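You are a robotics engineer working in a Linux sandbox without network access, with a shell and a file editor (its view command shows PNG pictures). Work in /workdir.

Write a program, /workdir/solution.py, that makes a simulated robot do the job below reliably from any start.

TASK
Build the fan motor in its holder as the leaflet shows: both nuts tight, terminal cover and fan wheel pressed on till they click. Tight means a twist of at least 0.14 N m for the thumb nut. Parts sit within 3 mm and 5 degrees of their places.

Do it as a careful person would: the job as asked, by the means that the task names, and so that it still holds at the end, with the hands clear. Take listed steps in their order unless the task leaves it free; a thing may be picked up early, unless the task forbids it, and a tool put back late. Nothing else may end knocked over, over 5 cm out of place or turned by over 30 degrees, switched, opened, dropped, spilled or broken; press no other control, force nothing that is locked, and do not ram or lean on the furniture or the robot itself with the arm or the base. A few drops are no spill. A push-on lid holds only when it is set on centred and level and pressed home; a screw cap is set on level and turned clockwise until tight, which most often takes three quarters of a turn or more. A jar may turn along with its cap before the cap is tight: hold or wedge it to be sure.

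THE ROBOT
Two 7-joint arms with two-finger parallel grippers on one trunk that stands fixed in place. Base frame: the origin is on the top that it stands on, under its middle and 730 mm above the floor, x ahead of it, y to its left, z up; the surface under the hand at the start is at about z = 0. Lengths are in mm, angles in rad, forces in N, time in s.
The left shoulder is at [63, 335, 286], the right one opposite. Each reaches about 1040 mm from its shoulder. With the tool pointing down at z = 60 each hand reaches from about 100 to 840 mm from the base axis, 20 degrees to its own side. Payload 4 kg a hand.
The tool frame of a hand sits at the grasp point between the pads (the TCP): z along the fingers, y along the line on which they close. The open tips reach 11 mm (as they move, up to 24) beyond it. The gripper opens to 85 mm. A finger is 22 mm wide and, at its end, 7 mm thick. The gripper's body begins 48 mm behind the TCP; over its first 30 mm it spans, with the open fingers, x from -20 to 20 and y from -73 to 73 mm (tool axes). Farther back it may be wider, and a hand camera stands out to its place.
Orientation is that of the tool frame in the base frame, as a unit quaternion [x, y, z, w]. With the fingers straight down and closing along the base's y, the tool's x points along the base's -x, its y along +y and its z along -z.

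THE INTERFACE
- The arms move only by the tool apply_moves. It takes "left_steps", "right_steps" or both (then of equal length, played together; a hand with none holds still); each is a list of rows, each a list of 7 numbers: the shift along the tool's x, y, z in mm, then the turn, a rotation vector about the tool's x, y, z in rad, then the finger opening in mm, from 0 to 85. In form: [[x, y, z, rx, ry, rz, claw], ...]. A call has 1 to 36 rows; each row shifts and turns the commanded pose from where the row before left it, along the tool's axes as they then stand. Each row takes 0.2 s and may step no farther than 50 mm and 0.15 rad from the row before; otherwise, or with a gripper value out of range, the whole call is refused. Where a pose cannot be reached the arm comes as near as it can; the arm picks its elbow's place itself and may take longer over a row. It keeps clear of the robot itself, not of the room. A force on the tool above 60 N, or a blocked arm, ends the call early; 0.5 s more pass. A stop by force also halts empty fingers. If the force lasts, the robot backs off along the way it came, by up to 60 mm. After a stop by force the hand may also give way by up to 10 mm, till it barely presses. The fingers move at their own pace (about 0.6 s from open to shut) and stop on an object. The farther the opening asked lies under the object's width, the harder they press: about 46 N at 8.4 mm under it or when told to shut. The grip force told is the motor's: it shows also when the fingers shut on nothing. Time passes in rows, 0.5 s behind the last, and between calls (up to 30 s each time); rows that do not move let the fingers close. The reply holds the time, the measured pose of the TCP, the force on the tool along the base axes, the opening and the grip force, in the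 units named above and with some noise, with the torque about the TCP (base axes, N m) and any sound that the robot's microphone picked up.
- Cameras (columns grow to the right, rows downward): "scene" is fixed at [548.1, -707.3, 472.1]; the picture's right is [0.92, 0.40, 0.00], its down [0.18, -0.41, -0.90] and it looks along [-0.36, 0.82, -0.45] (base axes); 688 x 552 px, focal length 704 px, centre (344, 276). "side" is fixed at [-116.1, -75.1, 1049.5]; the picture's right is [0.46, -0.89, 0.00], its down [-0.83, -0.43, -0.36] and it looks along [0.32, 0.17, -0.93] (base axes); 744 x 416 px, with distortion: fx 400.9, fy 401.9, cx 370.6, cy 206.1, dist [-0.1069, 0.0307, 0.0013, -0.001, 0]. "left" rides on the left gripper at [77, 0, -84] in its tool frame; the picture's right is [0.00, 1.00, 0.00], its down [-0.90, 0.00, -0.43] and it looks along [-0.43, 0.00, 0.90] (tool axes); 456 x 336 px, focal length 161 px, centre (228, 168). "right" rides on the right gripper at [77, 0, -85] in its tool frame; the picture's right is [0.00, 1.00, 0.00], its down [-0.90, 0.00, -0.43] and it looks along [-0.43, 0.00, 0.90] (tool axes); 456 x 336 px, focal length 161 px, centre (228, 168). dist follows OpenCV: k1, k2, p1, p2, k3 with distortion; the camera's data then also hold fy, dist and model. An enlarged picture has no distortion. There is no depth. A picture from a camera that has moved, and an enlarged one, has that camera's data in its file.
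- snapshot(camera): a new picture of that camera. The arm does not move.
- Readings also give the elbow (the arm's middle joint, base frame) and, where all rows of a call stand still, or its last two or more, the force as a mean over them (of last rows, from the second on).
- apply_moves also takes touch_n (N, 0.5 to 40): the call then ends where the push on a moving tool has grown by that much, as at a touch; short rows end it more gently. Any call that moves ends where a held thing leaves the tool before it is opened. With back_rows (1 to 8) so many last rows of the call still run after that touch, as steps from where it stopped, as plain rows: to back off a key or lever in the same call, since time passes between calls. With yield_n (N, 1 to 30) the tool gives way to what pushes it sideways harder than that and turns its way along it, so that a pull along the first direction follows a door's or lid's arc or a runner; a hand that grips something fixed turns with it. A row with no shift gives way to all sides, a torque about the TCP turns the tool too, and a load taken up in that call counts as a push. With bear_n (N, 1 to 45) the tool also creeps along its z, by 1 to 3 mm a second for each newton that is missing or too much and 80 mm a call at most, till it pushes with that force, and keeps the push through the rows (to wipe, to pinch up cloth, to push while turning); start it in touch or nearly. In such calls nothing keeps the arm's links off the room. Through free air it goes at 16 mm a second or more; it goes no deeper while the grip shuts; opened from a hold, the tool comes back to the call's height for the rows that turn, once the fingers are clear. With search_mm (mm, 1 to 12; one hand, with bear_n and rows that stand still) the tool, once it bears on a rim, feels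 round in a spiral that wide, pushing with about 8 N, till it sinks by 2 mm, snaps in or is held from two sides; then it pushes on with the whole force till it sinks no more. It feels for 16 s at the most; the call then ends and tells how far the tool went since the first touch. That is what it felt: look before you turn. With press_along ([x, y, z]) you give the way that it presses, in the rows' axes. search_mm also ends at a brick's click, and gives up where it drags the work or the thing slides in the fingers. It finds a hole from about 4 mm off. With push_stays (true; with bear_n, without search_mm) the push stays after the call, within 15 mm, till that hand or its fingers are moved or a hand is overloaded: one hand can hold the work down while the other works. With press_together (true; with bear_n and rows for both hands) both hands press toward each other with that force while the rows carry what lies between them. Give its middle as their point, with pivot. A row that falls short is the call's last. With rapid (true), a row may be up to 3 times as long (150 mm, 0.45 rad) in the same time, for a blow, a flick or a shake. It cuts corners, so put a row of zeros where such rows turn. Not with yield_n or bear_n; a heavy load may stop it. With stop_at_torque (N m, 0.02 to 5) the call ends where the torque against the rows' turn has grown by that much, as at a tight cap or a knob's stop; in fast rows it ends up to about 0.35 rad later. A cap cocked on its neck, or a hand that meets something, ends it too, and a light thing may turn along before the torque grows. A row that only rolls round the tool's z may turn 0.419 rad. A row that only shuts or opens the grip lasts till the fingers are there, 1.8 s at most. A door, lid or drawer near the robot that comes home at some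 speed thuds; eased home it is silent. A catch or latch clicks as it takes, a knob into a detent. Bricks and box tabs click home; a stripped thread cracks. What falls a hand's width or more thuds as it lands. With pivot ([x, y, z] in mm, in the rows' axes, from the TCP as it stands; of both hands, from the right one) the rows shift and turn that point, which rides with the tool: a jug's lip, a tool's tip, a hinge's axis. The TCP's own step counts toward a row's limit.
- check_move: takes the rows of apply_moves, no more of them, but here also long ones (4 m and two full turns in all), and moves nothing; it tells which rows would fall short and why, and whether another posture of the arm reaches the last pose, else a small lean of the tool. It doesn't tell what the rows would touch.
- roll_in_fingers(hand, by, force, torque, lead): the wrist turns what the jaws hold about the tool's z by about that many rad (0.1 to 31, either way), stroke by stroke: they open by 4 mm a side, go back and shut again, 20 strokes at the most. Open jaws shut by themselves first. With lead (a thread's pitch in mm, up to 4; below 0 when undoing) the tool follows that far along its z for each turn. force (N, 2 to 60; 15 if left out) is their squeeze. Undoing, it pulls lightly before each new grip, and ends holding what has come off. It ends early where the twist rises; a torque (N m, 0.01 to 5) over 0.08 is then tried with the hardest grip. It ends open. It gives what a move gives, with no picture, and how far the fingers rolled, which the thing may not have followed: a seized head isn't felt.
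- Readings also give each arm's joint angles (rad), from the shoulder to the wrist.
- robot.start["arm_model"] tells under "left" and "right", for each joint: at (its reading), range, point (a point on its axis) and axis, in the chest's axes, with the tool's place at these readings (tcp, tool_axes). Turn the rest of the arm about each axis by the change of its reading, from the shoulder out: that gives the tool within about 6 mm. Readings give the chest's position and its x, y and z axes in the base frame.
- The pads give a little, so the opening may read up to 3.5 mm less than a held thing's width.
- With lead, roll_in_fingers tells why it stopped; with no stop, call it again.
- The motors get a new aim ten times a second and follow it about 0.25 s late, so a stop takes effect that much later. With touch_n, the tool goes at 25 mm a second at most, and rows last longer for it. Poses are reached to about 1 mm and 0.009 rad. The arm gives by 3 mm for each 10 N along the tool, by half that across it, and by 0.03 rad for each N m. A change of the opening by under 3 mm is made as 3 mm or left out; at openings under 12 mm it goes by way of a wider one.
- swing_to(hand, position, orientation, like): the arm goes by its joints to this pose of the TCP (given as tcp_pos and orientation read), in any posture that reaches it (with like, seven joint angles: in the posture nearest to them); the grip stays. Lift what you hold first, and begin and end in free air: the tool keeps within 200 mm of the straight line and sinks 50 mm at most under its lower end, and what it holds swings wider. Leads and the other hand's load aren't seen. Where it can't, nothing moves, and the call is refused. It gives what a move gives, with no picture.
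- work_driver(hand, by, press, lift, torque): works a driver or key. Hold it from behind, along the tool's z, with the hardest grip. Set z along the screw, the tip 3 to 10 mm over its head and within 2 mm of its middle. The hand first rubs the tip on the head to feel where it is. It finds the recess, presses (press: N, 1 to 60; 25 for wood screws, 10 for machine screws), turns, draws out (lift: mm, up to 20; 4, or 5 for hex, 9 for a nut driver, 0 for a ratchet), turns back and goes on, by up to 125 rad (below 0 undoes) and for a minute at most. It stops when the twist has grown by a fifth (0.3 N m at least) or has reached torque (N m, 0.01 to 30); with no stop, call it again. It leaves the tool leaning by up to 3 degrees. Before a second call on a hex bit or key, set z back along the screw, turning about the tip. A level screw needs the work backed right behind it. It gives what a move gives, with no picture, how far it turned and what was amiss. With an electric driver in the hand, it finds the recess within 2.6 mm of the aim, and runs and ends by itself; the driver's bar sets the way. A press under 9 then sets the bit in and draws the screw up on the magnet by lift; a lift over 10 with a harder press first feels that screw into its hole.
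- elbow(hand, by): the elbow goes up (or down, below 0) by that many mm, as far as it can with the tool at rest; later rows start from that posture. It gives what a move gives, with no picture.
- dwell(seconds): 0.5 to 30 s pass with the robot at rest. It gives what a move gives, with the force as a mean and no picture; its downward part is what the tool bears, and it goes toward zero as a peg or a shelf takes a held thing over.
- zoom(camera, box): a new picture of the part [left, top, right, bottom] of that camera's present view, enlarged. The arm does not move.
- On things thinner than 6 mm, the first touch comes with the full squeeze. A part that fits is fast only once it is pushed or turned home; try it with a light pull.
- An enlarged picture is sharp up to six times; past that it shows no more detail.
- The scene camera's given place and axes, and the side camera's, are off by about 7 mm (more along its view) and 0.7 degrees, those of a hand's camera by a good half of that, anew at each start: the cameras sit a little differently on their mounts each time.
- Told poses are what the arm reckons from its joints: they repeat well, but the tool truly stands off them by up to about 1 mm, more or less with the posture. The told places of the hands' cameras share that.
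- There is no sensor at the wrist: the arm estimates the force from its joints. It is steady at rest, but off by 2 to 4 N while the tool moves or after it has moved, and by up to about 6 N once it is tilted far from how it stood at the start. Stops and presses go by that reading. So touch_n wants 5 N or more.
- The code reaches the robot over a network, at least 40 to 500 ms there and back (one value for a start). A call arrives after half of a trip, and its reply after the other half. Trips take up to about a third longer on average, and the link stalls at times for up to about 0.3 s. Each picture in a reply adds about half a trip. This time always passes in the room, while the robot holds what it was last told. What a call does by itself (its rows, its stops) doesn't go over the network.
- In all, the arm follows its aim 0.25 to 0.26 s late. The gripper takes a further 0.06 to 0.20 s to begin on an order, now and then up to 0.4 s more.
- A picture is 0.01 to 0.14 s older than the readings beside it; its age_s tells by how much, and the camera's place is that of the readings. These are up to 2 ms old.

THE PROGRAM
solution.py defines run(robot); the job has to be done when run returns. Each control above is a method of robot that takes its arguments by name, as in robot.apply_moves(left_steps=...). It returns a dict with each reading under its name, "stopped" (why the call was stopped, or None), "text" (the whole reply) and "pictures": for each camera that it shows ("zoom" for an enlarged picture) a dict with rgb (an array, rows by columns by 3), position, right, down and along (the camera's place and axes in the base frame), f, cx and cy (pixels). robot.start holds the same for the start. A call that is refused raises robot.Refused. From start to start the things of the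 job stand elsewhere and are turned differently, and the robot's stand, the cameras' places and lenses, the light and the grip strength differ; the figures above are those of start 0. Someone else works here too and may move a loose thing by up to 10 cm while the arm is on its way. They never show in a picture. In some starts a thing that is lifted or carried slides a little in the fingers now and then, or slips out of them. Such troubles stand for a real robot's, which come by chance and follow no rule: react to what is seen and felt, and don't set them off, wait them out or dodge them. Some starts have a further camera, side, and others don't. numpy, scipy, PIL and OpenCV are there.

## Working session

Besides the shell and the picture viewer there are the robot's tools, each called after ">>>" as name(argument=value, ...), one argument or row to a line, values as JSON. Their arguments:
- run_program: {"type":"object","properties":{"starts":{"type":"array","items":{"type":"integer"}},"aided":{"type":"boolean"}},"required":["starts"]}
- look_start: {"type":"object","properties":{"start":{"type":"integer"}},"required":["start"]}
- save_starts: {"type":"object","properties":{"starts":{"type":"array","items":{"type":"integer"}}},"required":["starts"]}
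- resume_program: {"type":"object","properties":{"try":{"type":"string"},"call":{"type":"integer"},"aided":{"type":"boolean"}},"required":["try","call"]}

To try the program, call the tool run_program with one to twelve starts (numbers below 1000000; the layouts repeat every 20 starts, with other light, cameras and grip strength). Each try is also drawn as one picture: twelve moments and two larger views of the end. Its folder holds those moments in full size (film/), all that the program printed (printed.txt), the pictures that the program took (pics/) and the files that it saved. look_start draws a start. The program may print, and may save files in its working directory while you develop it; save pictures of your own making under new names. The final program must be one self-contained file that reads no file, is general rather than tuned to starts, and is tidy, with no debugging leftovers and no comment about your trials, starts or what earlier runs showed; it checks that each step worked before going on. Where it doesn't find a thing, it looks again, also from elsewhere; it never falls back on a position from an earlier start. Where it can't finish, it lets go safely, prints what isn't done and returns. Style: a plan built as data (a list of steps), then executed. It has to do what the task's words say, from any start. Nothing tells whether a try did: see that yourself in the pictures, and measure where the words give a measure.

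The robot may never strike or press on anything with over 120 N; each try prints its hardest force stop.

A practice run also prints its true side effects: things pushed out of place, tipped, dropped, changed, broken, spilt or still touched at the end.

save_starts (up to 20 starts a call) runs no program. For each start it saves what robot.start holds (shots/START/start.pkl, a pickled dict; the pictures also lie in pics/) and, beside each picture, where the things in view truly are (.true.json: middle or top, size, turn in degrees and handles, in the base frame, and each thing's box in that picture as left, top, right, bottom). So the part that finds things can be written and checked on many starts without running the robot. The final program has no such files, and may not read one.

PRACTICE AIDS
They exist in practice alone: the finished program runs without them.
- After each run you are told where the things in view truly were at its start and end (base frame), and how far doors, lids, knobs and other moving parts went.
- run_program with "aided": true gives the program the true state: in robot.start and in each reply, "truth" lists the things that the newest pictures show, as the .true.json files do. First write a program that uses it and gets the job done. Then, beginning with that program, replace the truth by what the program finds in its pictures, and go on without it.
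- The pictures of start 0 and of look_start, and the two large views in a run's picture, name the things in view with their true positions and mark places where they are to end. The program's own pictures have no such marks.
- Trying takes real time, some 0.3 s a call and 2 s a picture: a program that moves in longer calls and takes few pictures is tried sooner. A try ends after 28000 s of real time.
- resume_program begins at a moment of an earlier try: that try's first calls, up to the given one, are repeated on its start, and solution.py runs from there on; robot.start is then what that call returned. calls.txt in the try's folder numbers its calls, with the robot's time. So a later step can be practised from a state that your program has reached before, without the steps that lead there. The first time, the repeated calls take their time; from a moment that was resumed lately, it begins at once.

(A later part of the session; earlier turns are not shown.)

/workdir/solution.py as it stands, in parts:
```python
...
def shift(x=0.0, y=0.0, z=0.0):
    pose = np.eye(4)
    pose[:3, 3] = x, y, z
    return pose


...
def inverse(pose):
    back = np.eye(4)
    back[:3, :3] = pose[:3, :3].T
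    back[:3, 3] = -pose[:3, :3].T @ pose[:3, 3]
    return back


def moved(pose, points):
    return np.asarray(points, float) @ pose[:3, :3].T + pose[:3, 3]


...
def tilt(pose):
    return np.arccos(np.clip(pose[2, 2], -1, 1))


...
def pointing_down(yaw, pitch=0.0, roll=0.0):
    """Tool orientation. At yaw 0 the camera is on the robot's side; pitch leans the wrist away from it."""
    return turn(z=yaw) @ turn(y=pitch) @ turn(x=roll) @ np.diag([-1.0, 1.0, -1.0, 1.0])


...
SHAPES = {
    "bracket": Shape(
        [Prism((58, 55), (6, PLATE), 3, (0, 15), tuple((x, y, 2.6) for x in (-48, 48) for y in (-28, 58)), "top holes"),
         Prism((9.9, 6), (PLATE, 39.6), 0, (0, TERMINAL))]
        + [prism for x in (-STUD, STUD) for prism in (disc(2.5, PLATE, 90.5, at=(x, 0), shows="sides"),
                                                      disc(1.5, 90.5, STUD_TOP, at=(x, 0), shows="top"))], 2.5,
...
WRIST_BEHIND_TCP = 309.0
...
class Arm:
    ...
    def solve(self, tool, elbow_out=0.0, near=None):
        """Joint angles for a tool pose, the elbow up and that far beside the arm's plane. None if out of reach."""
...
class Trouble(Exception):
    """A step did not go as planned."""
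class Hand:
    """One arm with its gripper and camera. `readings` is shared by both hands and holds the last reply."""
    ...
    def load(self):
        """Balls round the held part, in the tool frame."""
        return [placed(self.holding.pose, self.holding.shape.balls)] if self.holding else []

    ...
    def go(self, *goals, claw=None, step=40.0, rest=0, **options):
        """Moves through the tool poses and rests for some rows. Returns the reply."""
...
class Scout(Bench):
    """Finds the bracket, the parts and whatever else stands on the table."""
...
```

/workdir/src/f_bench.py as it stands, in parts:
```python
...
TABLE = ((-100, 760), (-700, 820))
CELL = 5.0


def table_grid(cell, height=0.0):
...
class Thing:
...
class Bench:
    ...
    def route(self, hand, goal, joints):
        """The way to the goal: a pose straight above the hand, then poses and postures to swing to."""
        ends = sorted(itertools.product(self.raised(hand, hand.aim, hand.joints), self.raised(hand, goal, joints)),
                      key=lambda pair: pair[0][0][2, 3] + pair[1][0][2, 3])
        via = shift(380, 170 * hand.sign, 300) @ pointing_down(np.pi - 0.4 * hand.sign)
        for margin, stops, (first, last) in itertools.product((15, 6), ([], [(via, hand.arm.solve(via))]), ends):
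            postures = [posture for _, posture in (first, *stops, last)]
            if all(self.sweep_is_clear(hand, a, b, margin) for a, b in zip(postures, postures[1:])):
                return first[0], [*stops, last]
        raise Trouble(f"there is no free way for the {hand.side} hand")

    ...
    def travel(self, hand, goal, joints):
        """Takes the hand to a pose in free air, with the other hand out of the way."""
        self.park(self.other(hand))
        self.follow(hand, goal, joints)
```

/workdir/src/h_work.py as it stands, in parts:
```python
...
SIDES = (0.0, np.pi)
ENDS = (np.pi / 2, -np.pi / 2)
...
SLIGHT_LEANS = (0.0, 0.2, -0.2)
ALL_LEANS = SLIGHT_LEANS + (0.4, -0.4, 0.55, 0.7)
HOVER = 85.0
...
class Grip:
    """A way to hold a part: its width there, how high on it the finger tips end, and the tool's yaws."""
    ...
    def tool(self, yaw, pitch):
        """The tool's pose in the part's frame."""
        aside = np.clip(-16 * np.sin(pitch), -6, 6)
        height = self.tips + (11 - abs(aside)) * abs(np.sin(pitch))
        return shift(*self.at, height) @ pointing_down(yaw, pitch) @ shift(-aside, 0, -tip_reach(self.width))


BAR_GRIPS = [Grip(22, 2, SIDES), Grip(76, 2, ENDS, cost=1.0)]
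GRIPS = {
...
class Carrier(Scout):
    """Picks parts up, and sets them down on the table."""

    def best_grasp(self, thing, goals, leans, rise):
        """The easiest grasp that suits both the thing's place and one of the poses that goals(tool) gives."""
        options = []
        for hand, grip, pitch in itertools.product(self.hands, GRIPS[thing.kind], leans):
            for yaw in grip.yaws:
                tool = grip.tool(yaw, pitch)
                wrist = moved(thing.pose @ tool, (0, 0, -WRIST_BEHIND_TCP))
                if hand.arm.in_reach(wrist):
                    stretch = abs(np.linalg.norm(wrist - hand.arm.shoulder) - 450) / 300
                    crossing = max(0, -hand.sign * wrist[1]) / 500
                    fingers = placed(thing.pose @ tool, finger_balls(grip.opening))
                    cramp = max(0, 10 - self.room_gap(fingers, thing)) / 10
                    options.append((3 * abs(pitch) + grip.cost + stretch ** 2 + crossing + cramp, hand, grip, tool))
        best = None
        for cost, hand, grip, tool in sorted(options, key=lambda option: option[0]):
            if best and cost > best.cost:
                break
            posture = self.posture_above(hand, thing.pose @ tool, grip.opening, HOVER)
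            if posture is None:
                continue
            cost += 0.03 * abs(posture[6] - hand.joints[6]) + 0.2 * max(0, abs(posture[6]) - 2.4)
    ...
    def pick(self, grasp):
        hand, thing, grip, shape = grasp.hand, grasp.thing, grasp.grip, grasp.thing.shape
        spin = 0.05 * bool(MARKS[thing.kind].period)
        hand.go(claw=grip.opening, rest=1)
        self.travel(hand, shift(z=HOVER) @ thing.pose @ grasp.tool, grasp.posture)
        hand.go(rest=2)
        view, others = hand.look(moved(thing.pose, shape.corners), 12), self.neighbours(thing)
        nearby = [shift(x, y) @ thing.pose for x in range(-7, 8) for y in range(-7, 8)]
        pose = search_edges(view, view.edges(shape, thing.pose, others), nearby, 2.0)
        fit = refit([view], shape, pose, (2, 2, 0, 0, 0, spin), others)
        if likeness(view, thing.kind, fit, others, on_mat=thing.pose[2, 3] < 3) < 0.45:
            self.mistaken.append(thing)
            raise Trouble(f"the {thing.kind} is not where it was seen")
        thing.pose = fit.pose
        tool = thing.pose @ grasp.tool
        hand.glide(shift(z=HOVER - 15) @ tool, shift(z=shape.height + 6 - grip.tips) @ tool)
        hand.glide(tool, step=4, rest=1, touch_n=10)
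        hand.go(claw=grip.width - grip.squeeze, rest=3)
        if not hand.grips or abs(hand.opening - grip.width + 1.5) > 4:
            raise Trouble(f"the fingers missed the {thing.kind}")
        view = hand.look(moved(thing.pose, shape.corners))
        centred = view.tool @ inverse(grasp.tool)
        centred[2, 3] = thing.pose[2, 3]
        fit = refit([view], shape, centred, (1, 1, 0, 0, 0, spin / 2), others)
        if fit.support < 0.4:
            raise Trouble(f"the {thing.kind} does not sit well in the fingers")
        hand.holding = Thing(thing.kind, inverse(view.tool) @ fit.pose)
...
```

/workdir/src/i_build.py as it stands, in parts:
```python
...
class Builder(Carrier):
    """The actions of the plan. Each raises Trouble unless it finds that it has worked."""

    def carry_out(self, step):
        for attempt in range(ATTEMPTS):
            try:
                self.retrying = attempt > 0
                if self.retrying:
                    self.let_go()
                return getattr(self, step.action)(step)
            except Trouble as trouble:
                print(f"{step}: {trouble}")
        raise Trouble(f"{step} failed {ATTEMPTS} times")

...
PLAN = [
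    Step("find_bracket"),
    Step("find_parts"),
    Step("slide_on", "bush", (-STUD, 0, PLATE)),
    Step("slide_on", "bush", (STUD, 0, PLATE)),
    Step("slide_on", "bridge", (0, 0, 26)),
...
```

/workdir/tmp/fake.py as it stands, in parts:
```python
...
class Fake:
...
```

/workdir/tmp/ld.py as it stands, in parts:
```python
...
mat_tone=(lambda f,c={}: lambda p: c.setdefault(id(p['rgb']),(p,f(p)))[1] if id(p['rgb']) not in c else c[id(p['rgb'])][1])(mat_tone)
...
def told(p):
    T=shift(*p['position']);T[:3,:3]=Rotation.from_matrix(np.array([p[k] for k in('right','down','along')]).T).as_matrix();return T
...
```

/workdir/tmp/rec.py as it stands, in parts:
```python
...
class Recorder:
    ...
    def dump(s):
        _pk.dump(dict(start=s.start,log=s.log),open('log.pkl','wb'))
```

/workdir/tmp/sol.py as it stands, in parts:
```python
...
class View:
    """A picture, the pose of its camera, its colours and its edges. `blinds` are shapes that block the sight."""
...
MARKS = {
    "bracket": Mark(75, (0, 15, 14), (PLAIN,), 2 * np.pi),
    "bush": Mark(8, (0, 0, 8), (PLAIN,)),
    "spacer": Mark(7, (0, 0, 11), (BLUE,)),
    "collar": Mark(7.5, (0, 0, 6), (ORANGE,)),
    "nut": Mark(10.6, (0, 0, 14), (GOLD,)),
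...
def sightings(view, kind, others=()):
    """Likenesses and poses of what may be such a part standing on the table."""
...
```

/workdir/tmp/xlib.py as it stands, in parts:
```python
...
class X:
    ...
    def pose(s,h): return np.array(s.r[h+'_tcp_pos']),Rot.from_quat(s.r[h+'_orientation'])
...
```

```bash
cd /workdir && python - <<'E'
p='src/f_bench.py'; s=open(p).read()
s=s.replace('''        via = shift(380, 170 * hand.sign, 300) @ pointing_down(np.pi - 0.4 * hand.sign)
        for margin, stops, (first, last) in itertools.product((15, 6), ([], [(via, hand.arm.solve(via))]), ends):''','''        vias = [shift(x, y * hand.sign, z) @ pointing_down(np.pi - 0.6 * hand.sign) for x, y, z in VIAS]
        detours = [[]] + [[(via, hand.arm.solve(via))] for via in vias]
        for margin, stops, (first, last) in itertools.product((15, 6), detours, ends):''')
s=s.replace("CELL = 5.0\n","CELL = 5.0\nVIAS = ((380, 170, 300), (250, 0, 200), (230, -150, 190))\n")
open(p,'w').write(s)
p='src/h_work.py'; s=open(p).read()
s=s.replace("(0.4, -0.4, 0.55, 0.7)","(0.4, -0.4, 0.55, -0.55, 0.7, 0.85)")
s=s.replace("Grip(76, 2, ENDS, cost=1.0)]","Grip(76, 2, ENDS, cost=1.0)] + [Grip(22, 2, SIDES, at=(x, 0), cost=0.8) for x in (-20, 20)]")
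s=s.replace('''    """Picks parts up, and sets them down on the table."""
''','''    """Picks parts up, and sets them down on the table."""

    def __init__(self, robot, kinds):
        super().__init__(robot, kinds)
        self.tried = []
''')
s=s.replace('''                    options.append((3 * abs(pitch) + grip.cost + stretch ** 2 + crossing + cramp, hand, grip, tool))''','''                    repeats = sum(other is hand and np.linalg.norm(earlier - wrist) < 40
                                  and axis @ (thing.pose @ tool)[:3, 0] > 0.7 for other, earlier, axis in self.tried)
                    cost = 3 * abs(pitch) + grip.cost + stretch ** 2 + crossing + cramp + 0.7 * repeats
                    options.append((cost, hand, grip, tool))''')
s=s.replace('''        hand.go(claw=grip.opening, rest=1)
        self.travel(hand, shift(z=HOVER) @ thing.pose @ grasp.tool, grasp.posture)
''','''        tool = thing.pose @ grasp.tool
        self.tried.append((hand, moved(tool, (0, 0, -WRIST_BEHIND_TCP)), tool[:3, 0]))
        hand.go(claw=grip.opening, rest=1)
        self.travel(hand, shift(z=HOVER) @ tool, grasp.posture)
''')
open(p,'w').write(s)
p='src/i_build.py'; s=open(p).read()
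s=s.replace('''    def carry_out(self, step):
''','''    def carry_out(self, step):
        self.tried = []
''')
open(p,'w').write(s)
E
python build.py; export OMP_NUM_THREADS=1 OPENBLAS_NUM_THREADS=1; sed -i 's/^BR={/BR={15:(289,60),16:(339,10),19:(339,60),/' tmp/dry.py; timeout 570 python tmp/dry.py 4 9 15 16 19 5 0 1 2>&1 | tail -22 | cut -c1-260
cat > tmp/dev.py <<'E'
# ======== development overlay (not part of the final program)
import os as _os, sys as _sys
LOG=open('trace.txt','w')
def P(*a):
    print(*[np.round(x,2) if isinstance(x,(np.ndarray,float)) else x for x in a],file=LOG,flush=True)
np.set_printoptions(precision=2,suppress=True,linewidth=170)
G={}
def _name(shape): return [n for n,s in SHAPES.items() if s is shape][0]
def _caller(n=2): return _sys._getframe(n).f_code.co_name
_refit=refit
def refit(views,shape,pose,*a,**k):
    f=_refit(views,shape,pose,*a,**k)
    if _caller()!='sightings':
        P('   fit',_caller(),_name(shape),'pic',len(G['r'].log),f.values[:3],np.degrees(f.values[3:]).round(1),'sup',f.support,f.count)
        G['fits'].append(dict(call=len(G['r'].log),who=_caller(),kind=_name(shape),start=pose,pose=f.pose,support=f.support,camera=views[0].camera,tool=views[0].tool,
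            others=[(_name(s),p) for s,p in (a[1] if len(a)>1 else ())]))
    return f
_fe=fit_edges
def fit_edges(*a,**k):
    f=_fe(*a,**k)
    if _caller() in('watch_motor','calibrate'): P('   fit',_caller(),'pic',len(G['r'].log),f.values[:3],np.degrees(f.values[3:6]).round(2),f.values[6:8],'sup',f.support,f.count)
    return f
_lk=likeness
def likeness(*a,**k):
    s=_lk(*a,**k)
    if _caller()!='sightings': P('     likeness',float(s))
    return s
_call=Hand.call
def _hc(h,control,**kw):
    r=_call(h,control,**kw)
    if control!='zoom' and (r['stopped'] or r.get('heard') or 'bear_n' in kw or control=='roll_in_fingers'):
        B=G['B']; part=h.tool@h.holding.pose if h.holding else h.tool
        if B.motor is not None: part=inverse(B.motor)@part
        ex=[l for l in r['text'].split('\n') if not l.startswith(('left','right','time','chest','stopped in','heard'))]
        P('   >',len(G['r'].log),_caller(3),{k:v for k,v in kw.items() if k in('touch_n','bear_n')},'at',part[:3,3].round(1),'F',h.force,'w',h.opening,(r['stopped'] or '').split('):')[-1][:60],r.get('heard') or '',' '.join(ex)[:150])
    return r
Hand.call=_hc
_pick=Carrier.pick
def _pk2(s,g):
    P('  pick',g.thing.kind,g.hand.side,g.thing.pose[:3,3].round(),'lean',round(180-np.degrees(tilt(g.tool))),'w',g.grip.width,g.grip.at,'cost',g.cost,'call',len(G['r'].log),'staging'*bool(g.goal[2,3]<5))
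    _pick(s,g); P('    holds',g.hand.opening,g.hand.readings[g.hand.side+'_grip_force'])
Carrier.pick=_pk2
_ts=Scout.take_stock
def _ts2(s):
    _ts(s); P('  stock',len(s.views),' '.join(f"{t.kind}({t.pose[0,3]:.0f},{t.pose[1,3]:.0f})" for t in s.loose),'MISSING'*bool(s.missing),dict(s.missing) or '')
Scout.take_stock=_ts2
_lr=Scout.look_round
def _lr2(s):
    G['r'].tag='survey'; _lr(s); G['r'].tag=''
Scout.look_round=_lr2
_lg=Carrier.let_go
def _lg2(s):
    if _caller()=='carry_out': _save(s,'r%d'%len(G['r'].log))
    _lg(s)
Carrier.let_go=_lg2
_print=print
def print(*a,**k):
    _print(*a,**k) if 'file' in k else (_print('[%d]'%len(G['r'].log),*[str(x)[:160] for x in a]),_print('!!',len(G['r'].log),*a,file=LOG,flush=True))
def _save(B,name):
    G['states'][name]=_pk.dumps(dict(index=G['i'],call=len(G['r'].log)+G['base'],motor=B.motor,fitted=[(t.kind,t.pose) for t in B.fitted],loose=[(t.kind,t.pose) for t in B.loose],
      readings={k:v for k,v in B.hands[0].readings.items() if k not in('pictures','arm_model')},hands=[(h.lens,h.aim,h.claw,h.sounds,h.holding and (h.holding.kind,h.holding.pose)) for h in B.hands]))
_co=Builder.carry_out
def _co2(B,step):
    G['B']=B; G['i']=[s is step for s in PLAN].index(True); R=G.get('resume')
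    if R:
        if G['i']<R['index']: return
        G['resume']=None; B.motor=R['motor']; B.fitted=[Thing(*x) for x in R['fitted']]; B.loose=[Thing(*x) for x in R['loose']]; B.clutter=R['clutter']
        B.hands[0].readings.update(R['readings']); B.hands[0].readings.update(G['now'])
        for h,(l,a,c,so,ho) in zip(B.hands,R['hands']): h.lens,h.aim,h.claw,h.sounds,h.holding=l,a,c,so,ho and Thing(*ho)
        if R['name'][0]=='r':
            act=getattr(B,step.action)
            def first(st): delattr(B,step.action); raise Trouble('resumed')
            setattr(B,step.action,first)
    _save(B,'s%d'%G['i']); P('STEP',G['i'],str(step),'call',len(G['r'].log),'t',B.hands[0].readings['time'])
    _co(B,step)
    if G['i']>=STOP_AFTER: raise KeyboardInterrupt
Builder.carry_out=_co2
_run=run
STOP_AFTER=99; RESUME=None
def run(robot):
    robot=G['r']=Recorder(robot); G.update(states={},fits=[],base=0)
    if RESUME:
        D=_pk.load(open(f'/workdir/runs/{RESUME[0]}/states.pkl','rb')); G['now']={k:v for k,v in robot.start.items() if k!='pictures'}
        G['resume']=_pk.loads(D['states'][RESUME[1]])|dict(clutter=None if D['clutter'] is None else D['clutter'].astype(float),name=RESUME[1]); G['base']=G['resume']['call']
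        robot.start=_pk.load(open(f'/workdir/runs/{RESUME[0]}/log.pkl','rb'))['start']
    try: _run(robot)
    except KeyboardInterrupt: pass
    except Exception: _tb.print_exc(file=LOG); LOG.flush(); print('CRASH',_tb.format_exc()[-300:])
    finally:
        robot.dump(); B=G['B']; P('END t',B.hands[0].readings['time'],'cpu',_time.process_time())
        _pk.dump(dict(states=G['states'],fits=G['fits'],clutter=None if B.clutter is None else B.clutter.clip(-5,120).astype(np.int8),lens=[h.lens for h in B.hands]),open('states.pkl','wb'))
E
python build.py tmp/rec.py tmp/dev.py; mkdir -p tmp/dry; cd tmp/dry; python - <<'E'
import sys; sys.path.insert(0,'/workdir/tmp')
from fake import *
exec(open('/workdir/solution.py').read())
run(Fake(pickle.load(open('/workdir/shots/0/start.pkl','rb'))))
E
cat trace.txt | tail -5
```

```text
4 t=763 cpu=12 busL busL11 briR11E staL rotL spaL spaR colR strR nutL nutR covL fanR 
9 t=831 cpu=15 busL busR briR staL rotR spaL spaL colR strL32*E strL nutR nutL covR fanR 
15 t=711 cpu=11 busL busL briL staR rotR spaR spaR colL strR nutR nutR covR fanL 
16 t=825 cpu=17 busL busL briL staL rotR spaL spaL32* spaL colL strR nutL nutR covR40* covL fanR 
19 t=735 cpu=12 busL busR briL staL rotL spaL spaR colR strR nutL nutL covLE fanR 
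5 t=768 cpu=14 busL busL briR11E staL rotR spaR spaL colL11 strL nutR nutL covL fanR 
0 t=788 cpu=18 busR busR briL32* briR staL rotL spaL spaL23* spaL colL strL nutL nutL covL fanR 
1 t=865 cpu=22 busL busR briL staL23* staR rotR32 spaR spaL colL strL11 nutL nutR23* nutL covR23* covR fanL 
[34] find bracket: the bracket is not in sight
[68] find bracket: the bracket is not in sight
[102] find bracket: the bracket is not in sight
[136] find bracket: the bracket is not in sight
[170] find bracket: the bracket is not in sight
[170] find bracket failed 5 times. Not done: find bracket, find parts, slide on bush, slide on bush, slide on bridge, slide on stator, slide on rotor, slide on spacer, slide on spacer, slide on collar, sli
!! 102 find bracket: the bracket is not in sight
!! 136 find bracket: the bracket is not in sight
!! 170 find bracket: the bracket is not in sight
!! 170 find bracket failed 5 times. Not done: find bracket, find parts, slide on bush, slide on bush, slide on bridge, slide on stator, slide on rotor, slide on spacer, slide on spacer, slide on collar, slide on strap, slide on nut, screw tight nut, slide on nut, screw tight nut, slide on cover, press home cover, slide on fan, press home fan, check motor
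END t 334.7 cpu 3.12
```

>>> run_program(
  starts=[15,16,19,14],
  aided=true,
)

```text
start 15: the program did not end by itself; ended at 613 s after 230 calls; force stops 0; side effects: none; picture: runs/016_start15/film.png
truly, at the start (base frame, mm): rubber bush middle [309.0, 208.0, 6.0], turned -150.0 degrees; blue spacer middle [104.0, 85.0, 10.0], turned -177.0 degrees; rubber bush middle [445.0, 66.0, 6.0], turned -57.0 degrees; blue spacer middle [387.0, -11.0, 10.0], turned -96.0 degrees; grey bearing bridge middle [390.0, 241.0, 7.0], turned -180.0 degrees; stator middle [118.0, 184.0, 15.0], turned -107.0 degrees; rotor middle [244.0, 179.0, 38.0], turned 115.0 degrees; orange thrust collar middle [232.0, -302.0, 4.0], turned -39.0 degrees; gold bearing strap middle [158.0, 76.0, 6.0], turned -84.0 degrees; thumb nut middle [347.0, -156.0, 10.0], turned -43.0 degrees; thumb nut middle [326.0, -229.0, 10.0], turned -35.0 degrees; terminal cover middle [407.0, -96.0, 7.0], turned -152.0 degrees; fan wheel middle [195.0, -154.0, 24.0], turned -108.0 degrees; leaflet middle [589.0, 100.0, 133.0], turned -93.0 degrees; roller carton middle [589.0, 410.0, 28.0], turned -97.0 degrees; fuse carton middle [589.0, -260.0, 18.0], turned -84.0 degrees
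truly, at the end (base frame, mm): rubber bush middle [309.0, 208.0, 6.0], turned -150.0 degrees; blue spacer middle [104.0, 85.0, 10.0], turned -177.0 degrees; rubber bush middle [289.0, 89.0, 20.0], turned -105.0 degrees; blue spacer middle [387.0, -11.0, 10.0], turned -96.0 degrees; grey bearing bridge middle [390.0, 241.0, 7.0], turned -180.0 degrees; stator middle [118.0, 184.0, 15.0], turned -107.0 degrees; rotor middle [244.0, 179.0, 38.0], turned 115.0 degrees; orange thrust collar middle [232.0, -302.0, 4.0], turned -39.0 degrees; gold bearing strap middle [158.0, 76.0, 6.0], turned -84.0 degrees; thumb nut middle [347.0, -156.0, 10.0], turned -43.0 degrees; thumb nut middle [326.0, -229.0, 10.0], turned -35.0 degrees; terminal cover middle [407.0, -96.0, 7.0], turned -152.0 degrees; fan wheel middle [195.0, -154.0, 24.0], turned -108.0 degrees; fan bracket middle [304.0, 61.0, 49.0], turned -90.0 degrees
[72] slide on bush: the fingers missed the bush
[127] slide on bush: the bush does not show at its seat

start 16: the program did not end by itself; ended at 88 s after 35 calls; force stops 0; side effects: none; picture: runs/016_start16/film.png
truly, at the start (base frame, mm): rubber bush middle [232.0, -109.0, 6.0], turned -85.0 degrees; blue spacer middle [196.0, -301.0, 10.0], turned -87.0 degrees; rubber bush middle [170.0, -87.0, 6.0], turned -149.0 degrees; blue spacer middle [85.0, -44.0, 10.0], turned -81.0 degrees; grey bearing bridge middle [188.0, 29.0, 7.0], turned -97.0 degrees; stator middle [397.0, 220.0, 15.0], turned 32.0 degrees; rotor middle [214.0, 319.0, 38.0], turned -15.0 degrees; orange thrust collar middle [143.0, -136.0, 4.0], turned 44.0 degrees; gold bearing strap middle [409.0, -113.0, 6.0], turned 120.0 degrees; thumb nut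 middle [397.0, 106.0, 10.0], turned -61.0 degrees; thumb nut middle [276.0, -179.0, 10.0], turned -116.0 degrees; terminal cover middle [151.0, -357.0, 7.0], turned -76.0 degrees; fan wheel middle [322.0, -299.0, 24.0], turned 158.0 degrees; fuse carton middle [589.0, -310.0, 18.0], turned -84.0 degrees; leaflet middle [622.0, 62.0, 133.0], turned -91.0 degrees; lamp carton middle [694.0, -310.0, 48.0], turned -90.0 degrees
truly, at the end (base frame, mm): rubber bush middle [232.0, -109.0, 6.0], turned -85.0 degrees; blue spacer middle [196.0, -301.0, 10.0], turned -87.0 degrees; rubber bush middle [170.0, -87.0, 6.0], turned -149.0 degrees; blue spacer middle [85.0, -44.0, 10.0], turned -81.0 degrees; grey bearing bridge middle [188.0, 29.0, 7.0], turned -97.0 degrees; stator middle [397.0, 220.0, 15.0], turned 32.0 degrees; rotor middle [214.0, 319.0, 38.0], turned -15.0 degrees; orange thrust collar middle [143.0, -136.0, 4.0], turned 44.0 degrees; gold bearing strap middle [409.0, -113.0, 6.0], turned 120.0 degrees; thumb nut middle [397.0, 106.0, 10.0], turned -61.0 degrees; thumb nut middle [276.0, -179.0, 10.0], turned -116.0 degrees; terminal cover middle [151.0, -357.0, 7.0], turned -76.0 degrees; fan wheel middle [322.0, -299.0, 24.0], turned 158.0 degrees; fan bracket middle [304.0, 10.0, 49.0], turned -90.0 degrees; leaflet middle [622.0, 62.0, 133.0], turned -91.0 degrees; roller carton middle [589.0, 360.0, 28.0], turned -97.0 degrees

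start 19: the program did not end by itself; ended at 161 s after 65 calls; force stops 0; side effects: none; picture: runs/016_start19/film.png
truly, at the start (base frame, mm): rubber bush middle [178.0, -23.0, 6.0], turned -137.0 degrees; blue spacer middle [241.0, 169.0, 10.0], turned 61.0 degrees; rubber bush middle [230.0, 135.0, 6.0], turned 4.0 degrees; blue spacer middle [200.0, -73.0, 10.0], turned 7.0 degrees; grey bearing bridge middle [486.0, 388.0, 7.0], turned -7.0 degrees; stator middle [392.0, 210.0, 15.0], turned 53.0 degrees; rotor middle [496.0, 255.0, 38.0], turned -155.0 degrees; orange thrust collar middle [387.0, -72.0, 4.0], turned -103.0 degrees; gold bearing strap middle [375.0, -142.0, 6.0], turned 1.0 degrees; thumb nut middle [461.0, 68.0, 10.0], turned 70.0 degrees; thumb nut middle [130.0, -95.0, 10.0], turned 81.0 degrees; terminal cover middle [54.0, -110.0, 7.0], turned 122.0 degrees; fan wheel middle [337.0, -267.0, 24.0], turned -93.0 degrees; leaflet middle [657.0, 111.0, 133.0], turned -86.0 degrees; fuse carton middle [639.0, -260.0, 18.0], turned -84.0 degrees; roller carton middle [639.0, 410.0, 28.0], turned -97.0 degrees
truly, at the end (base frame, mm): rubber bush middle [178.0, -23.0, 6.0], turned -137.0 degrees; blue spacer middle [241.0, 169.0, 10.0], turned 61.0 degrees; rubber bush middle [230.0, 135.0, 6.0], turned 4.0 degrees; blue spacer middle [200.0, -73.0, 10.0], turned 7.0 degrees; grey bearing bridge middle [486.0, 388.0, 7.0], turned -7.0 degrees; stator middle [392.0, 210.0, 15.0], turned 53.0 degrees; rotor middle [496.0, 255.0, 38.0], turned -155.0 degrees; orange thrust collar middle [387.0, -72.0, 4.0], turned -103.0 degrees; gold bearing strap middle [375.0, -142.0, 6.0], turned 1.0 degrees; thumb nut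 middle [461.0, 68.0, 10.0], turned 70.0 degrees; thumb nut middle [130.0, -95.0, 10.0], turned 81.0 degrees; terminal cover middle [54.0, -110.0, 7.0], turned 122.0 degrees; fan wheel middle [337.0, -267.0, 24.0], turned -93.0 degrees; fan bracket middle [354.0, 60.0, 49.0], turned -90.0 degrees; leaflet middle [657.0, 111.0, 133.0], turned -86.0 degrees

start 14: the program did not end by itself; ended at 174 s after 65 calls; force stops 0; side effects: none; picture: runs/016_start14/film.png
truly, at the start (base frame, mm): rubber bush middle [269.0, 116.0, 6.0], turned 50.0 degrees; blue spacer middle [351.0, 161.0, 10.0], turned -138.0 degrees; rubber bush middle [229.0, -20.0, 6.0], turned -35.0 degrees; blue spacer middle [152.0, -76.0, 10.0], turned -131.0 degrees; grey bearing bridge middle [121.0, 197.0, 7.0], turned 102.0 degrees; stator middle [454.0, 175.0, 15.0], turned 56.0 degrees; rotor middle [230.0, 177.0, 38.0], turned -163.0 degrees; orange thrust collar middle [101.0, -226.0, 4.0], turned -121.0 degrees; gold bearing strap middle [193.0, 55.0, 6.0], turned 53.0 degrees; thumb nut middle [318.0, -130.0, 10.0], turned -143.0 degrees; thumb nut middle [215.0, -210.0, 10.0], turned 136.0 degrees; terminal cover middle [127.0, 39.0, 7.0], turned -31.0 degrees; fan wheel middle [360.0, -262.0, 24.0], turned 72.0 degrees; fuse carton middle [639.0, -310.0, 18.0], turned -84.0 degrees; leaflet middle [651.0, -13.0, 133.0], turned -88.0 degrees; fan bracket middle [354.0, 10.0, 49.0], turned -90.0 degrees
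truly, at the end (base frame, mm): rubber bush middle [269.0, 116.0, 6.0], turned 50.0 degrees; blue spacer middle [351.0, 161.0, 10.0], turned -138.0 degrees; rubber bush middle [229.0, -20.0, 6.0], turned -35.0 degrees; blue spacer middle [152.0, -76.0, 10.0], turned -131.0 degrees; grey bearing bridge middle [121.0, 197.0, 7.0], turned 102.0 degrees; stator middle [454.0, 175.0, 15.0], turned 56.0 degrees; rotor middle [230.0, 177.0, 38.0], turned -163.0 degrees; orange thrust collar middle [101.0, -226.0, 4.0], turned -121.0 degrees; gold bearing strap middle [193.0, 55.0, 6.0], turned 53.0 degrees; thumb nut middle [318.0, -130.0, 10.0], turned -143.0 degrees; thumb nut middle [215.0, -210.0, 10.0], turned 136.0 degrees; terminal cover middle [127.0, 39.0, 7.0], turned -31.0 degrees; fan wheel middle [360.0, -262.0, 24.0], turned 72.0 degrees; fan bracket middle [354.0, 10.0, 49.0], turned -90.0 degrees; leaflet middle [651.0, -13.0, 133.0], turned -88.0 degrees
```

```bash
cd /workdir; ls runs/016_start16; for s in 16 19 14; do echo == $s; cat runs/016_start$s/printed.txt | tail -5 | cut -c1-300; cat runs/016_start$s/trace.txt | cut -c1-250; done; tail -3 runs/016_start16/calls.txt | cut -c1-200
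```

```text
calls.txt
film
film.png
pics
printed.txt
solution.py
trace.txt
== 16
STEP 0 find bracket call 0 t 0.0
== 19
STEP 0 find bracket call 0 t 0.0
   fit calibrate pic 49 [-0.14 -2.9   2.06] [0.38 0.13 0.14] [0.16 1.01] sup 0.93 1884
   fit calibrate pic 65 [-2.65  0.06 -0.03] [0.58 0.04 0.36] [-0.72  0.96] sup 0.92 1892
STEP 1 find parts call 65 t 160.3
== 14
STEP 0 find bracket call 0 t 0.0
   fit calibrate pic 49 [-4.79  0.12  4.18] [ 0.02 -0.39  0.16] [-1.   -0.51] sup 0.93 1903
   fit calibrate pic 65 [ 2.82 -1.18 -0.91] [-0.06 -0.4  -0.52] [0.33 0.89] sup 0.93 1893
STEP 1 find parts call 65 t 173.6
  stock 4 spacer(350,162) cover(127,39) nut(214,-209) spacer(151,-76) bridge(120,197) nut(318,-129) stator(469,165) fan(358,-266) strap(193,55) collar(101,-226) bush(268,116) bush(229,-19) rotor(230,178)  
33 59.5 s zoom
34 59.6 s zoom
35 88.0 s swing_to
```

```bash
cd /workdir && cat runs/016_start15/trace.txt | cut -c1-220; tail -3 runs/016_start15/calls.txt | cut -c1-200
```

```text
STEP 0 find bracket call 0 t 0.0
   fit calibrate pic 49 [ 0.43 -1.78 -8.88] [-0.54 -0.2  -0.04] [0.19 1.5 ] sup 0.92 1873
   fit calibrate pic 65 [ 1.67 -5.83  1.52] [0.05 0.34 0.16] [0.83 1.22] sup 0.93 1883
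STEP 1 find parts call 65 t 180.9
  stock 4 nut(348,-155) stator(100,189) nut(327,-229) bridge(391,241) spacer(388,-11) cover(409,-95) fan(197,-150) spacer(104,87) strap(159,78) bush(446,66) bush(310,208) rotor(245,180) collar(232,-300)  
STEP 2 slide on bush call 65 t 180.9
  pick bush left [446.  66.   0.] lean 0 w 16 (0.0, 0.0) cost 0.05 call 65 
   fit pick bush pic 69 [0.45 0.52 0.  ] [0. 0. 0.] sup 0.97 96
     likeness 0.91
!! 72 slide on bush: the fingers missed the bush
  stock 4 strap(158,77) nut(348,-155) bridge(390,241) stator(100,189) nut(327,-228) fan(197,-150) cover(408,-95) spacer(104,86) spacer(388,-11) bush(428,-5) bush(309,208) rotor(244,180) collar(232,-301)  
  pick bush right [428.  -5.   0.] lean 0 w 16 (0.0, 0.0) cost 0.09 call 106 
   fit pick bush pic 110 [-0.35  0.2   0.  ] [0. 0. 0.] sup 0.97 96
     likeness 0.92
   fit pick bush pic 114 [0.2  0.16 0.  ] [0. 0. 0.] sup 0.59 48
    holds 14.1 17.5
   fit watch_held bush pic 119 [-0.29  0.07 -0.  ] [ 0.  -0.1  0. ] sup 0.6 48
   fit watch_motor pic 120 [-0.9   0.32  0.08] [0.   0.   0.02] [] sup 0.85 358
   > 123 lower {'touch_n': 12} at [-28.2   0.1  14.9] F [0.7 0.5 2.6] w 15.7  the force on the tool changed by as much as was asked; the   
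   fit height_on_motor bush pic 127 [ 0.4   0.01 -0.65] [-0.   0.1  0. ] sup 0.91 54
     likeness 0.9
!! 127 slide on bush: the bush does not show at its seat
  stock 4 nut(348,-155) stator(100,189) nut(327,-229) bridge(390,241) cover(408,-95) fan(197,-150) spacer(104,85) spacer(388,-11) bush(309,208) rotor(245,180) collar(232,-300) strap(158,82) MISSING {'bush': 1}
  stock 8 nut(348,-155) spacer(104,85) nut(327,-229) stator(100,189) bridge(390,241) cover(408,-95) fan(197,-151) spacer(388,-11) strap(159,76) bush(310,208) rotor(245,180) collar(233,-301) MISSING {'bush': 1}
228 612.2 s zoom
229 612.5 s zoom
230 612.9 s zoom
```

```bash
cd /workdir && free -m; cat /sys/fs/cgroup/memory.max /sys/fs/cgroup/memory.peak /sys/fs/cgroup/memory.events 2>/dev/null; ulimit -a | grep -i -E "mem|cpu"; nproc; ps aux --sort=-rss | head -4 | cut -c1-150
```

```text
               total        used        free      shared  buff/cache   available
Mem:            3984         249        3829          13          58        3734
Swap:              0           0           0
max locked memory           (kbytes, -l) 8192
max memory size             (kbytes, -m) unlimited
cpu time                   (seconds, -t) unlimited
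virtual memory              (kbytes, -v) unlimited
2
USER       PID %CPU %MEM    VSZ   RSS TTY      STAT START   TIME COMMAND
root         1  0.1  0.3  64980 13028 ?        S<Ll 10:33   1:15 /process_api --firecracker-init --addr 0.0.0.0:2024 --max-ws-buffer-size 32768 --bloc
agent     4681  0.0  0.1   7112  4232 ?        R    22:40   0:00 ps aux --sort=-rss
```

```bash
cd /workdir && ls runs/016_start15/pics | head -12; cat runs/016_start15/pics/127_zoom.json | head -c 600; cat > tmp/mem.py <<'E'
import sys,resource,time; sys.path.insert(0,'/workdir/tmp')
from ld import *
def pics(run):
    out={}
    for f in sorted(glob.glob(run+'/pics/*_zoom.json')):
        out[int(f.split('/')[-1].split('_')[0])]=f
    return out
def pic(f):
    j=json.load(open(f)); j['rgb']=cv2.imread(f[:-5]+'.png')[:,:,::-1].copy(); return j
if __name__=='__main__':
    F=pics('runs/016_start15'); print(list(F)[:30]); print(resource.getrusage(0).ru_maxrss//1024)
    ks=list(F)[:6]; T=[pic(F[k]) for k in ks]
    p=dict(T[0],rgb=np.vstack([np.hstack([t['rgb'] for t in T[i:i+3]]) for i in (0,3)]))
    v=View(p,told(p),mat_tone(p)); t=time.time()
    for k in MARKS: sightings(v,k)
    print(resource.getrusage(0).ru_maxrss//1024,time.time()-t,len(v._slopes))
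    im=np.hstack([cv2.imread(F[k][:-5]+'.png') for k in (114,119,127)])
    cv2.imwrite('tmp/m.png',np.vstack([p['rgb'][:,:,::-1],im]))
E
python tmp/mem.py
```

```text
000_left.json
000_left.png
000_right.json
000_right.png
000_scene.json
000_scene.png
000_side.json
000_side.png
006_zoom.json
006_zoom.png
007_zoom.json
007_zoom.png
{"position": [374.8, 50.1, 197.2], "right": [0.7084, 0.7058, -0.0001], "down": [0.6365, -0.6388, 0.4324], "along": [0.3051, -0.3064, -0.9017], "f": 964.2, "cx": 229.8, "cy": 232.2, "age_s": 0.035}[6, 7, 8, 9, 10, 11, 15, 16, 17, 18, 19, 20, 26, 27, 28, 29, 30, 31, 35, 36, 37, 38, 39, 40, 44, 47, 51, 54, 58, 63]
81
615 7.758638858795166 11
```

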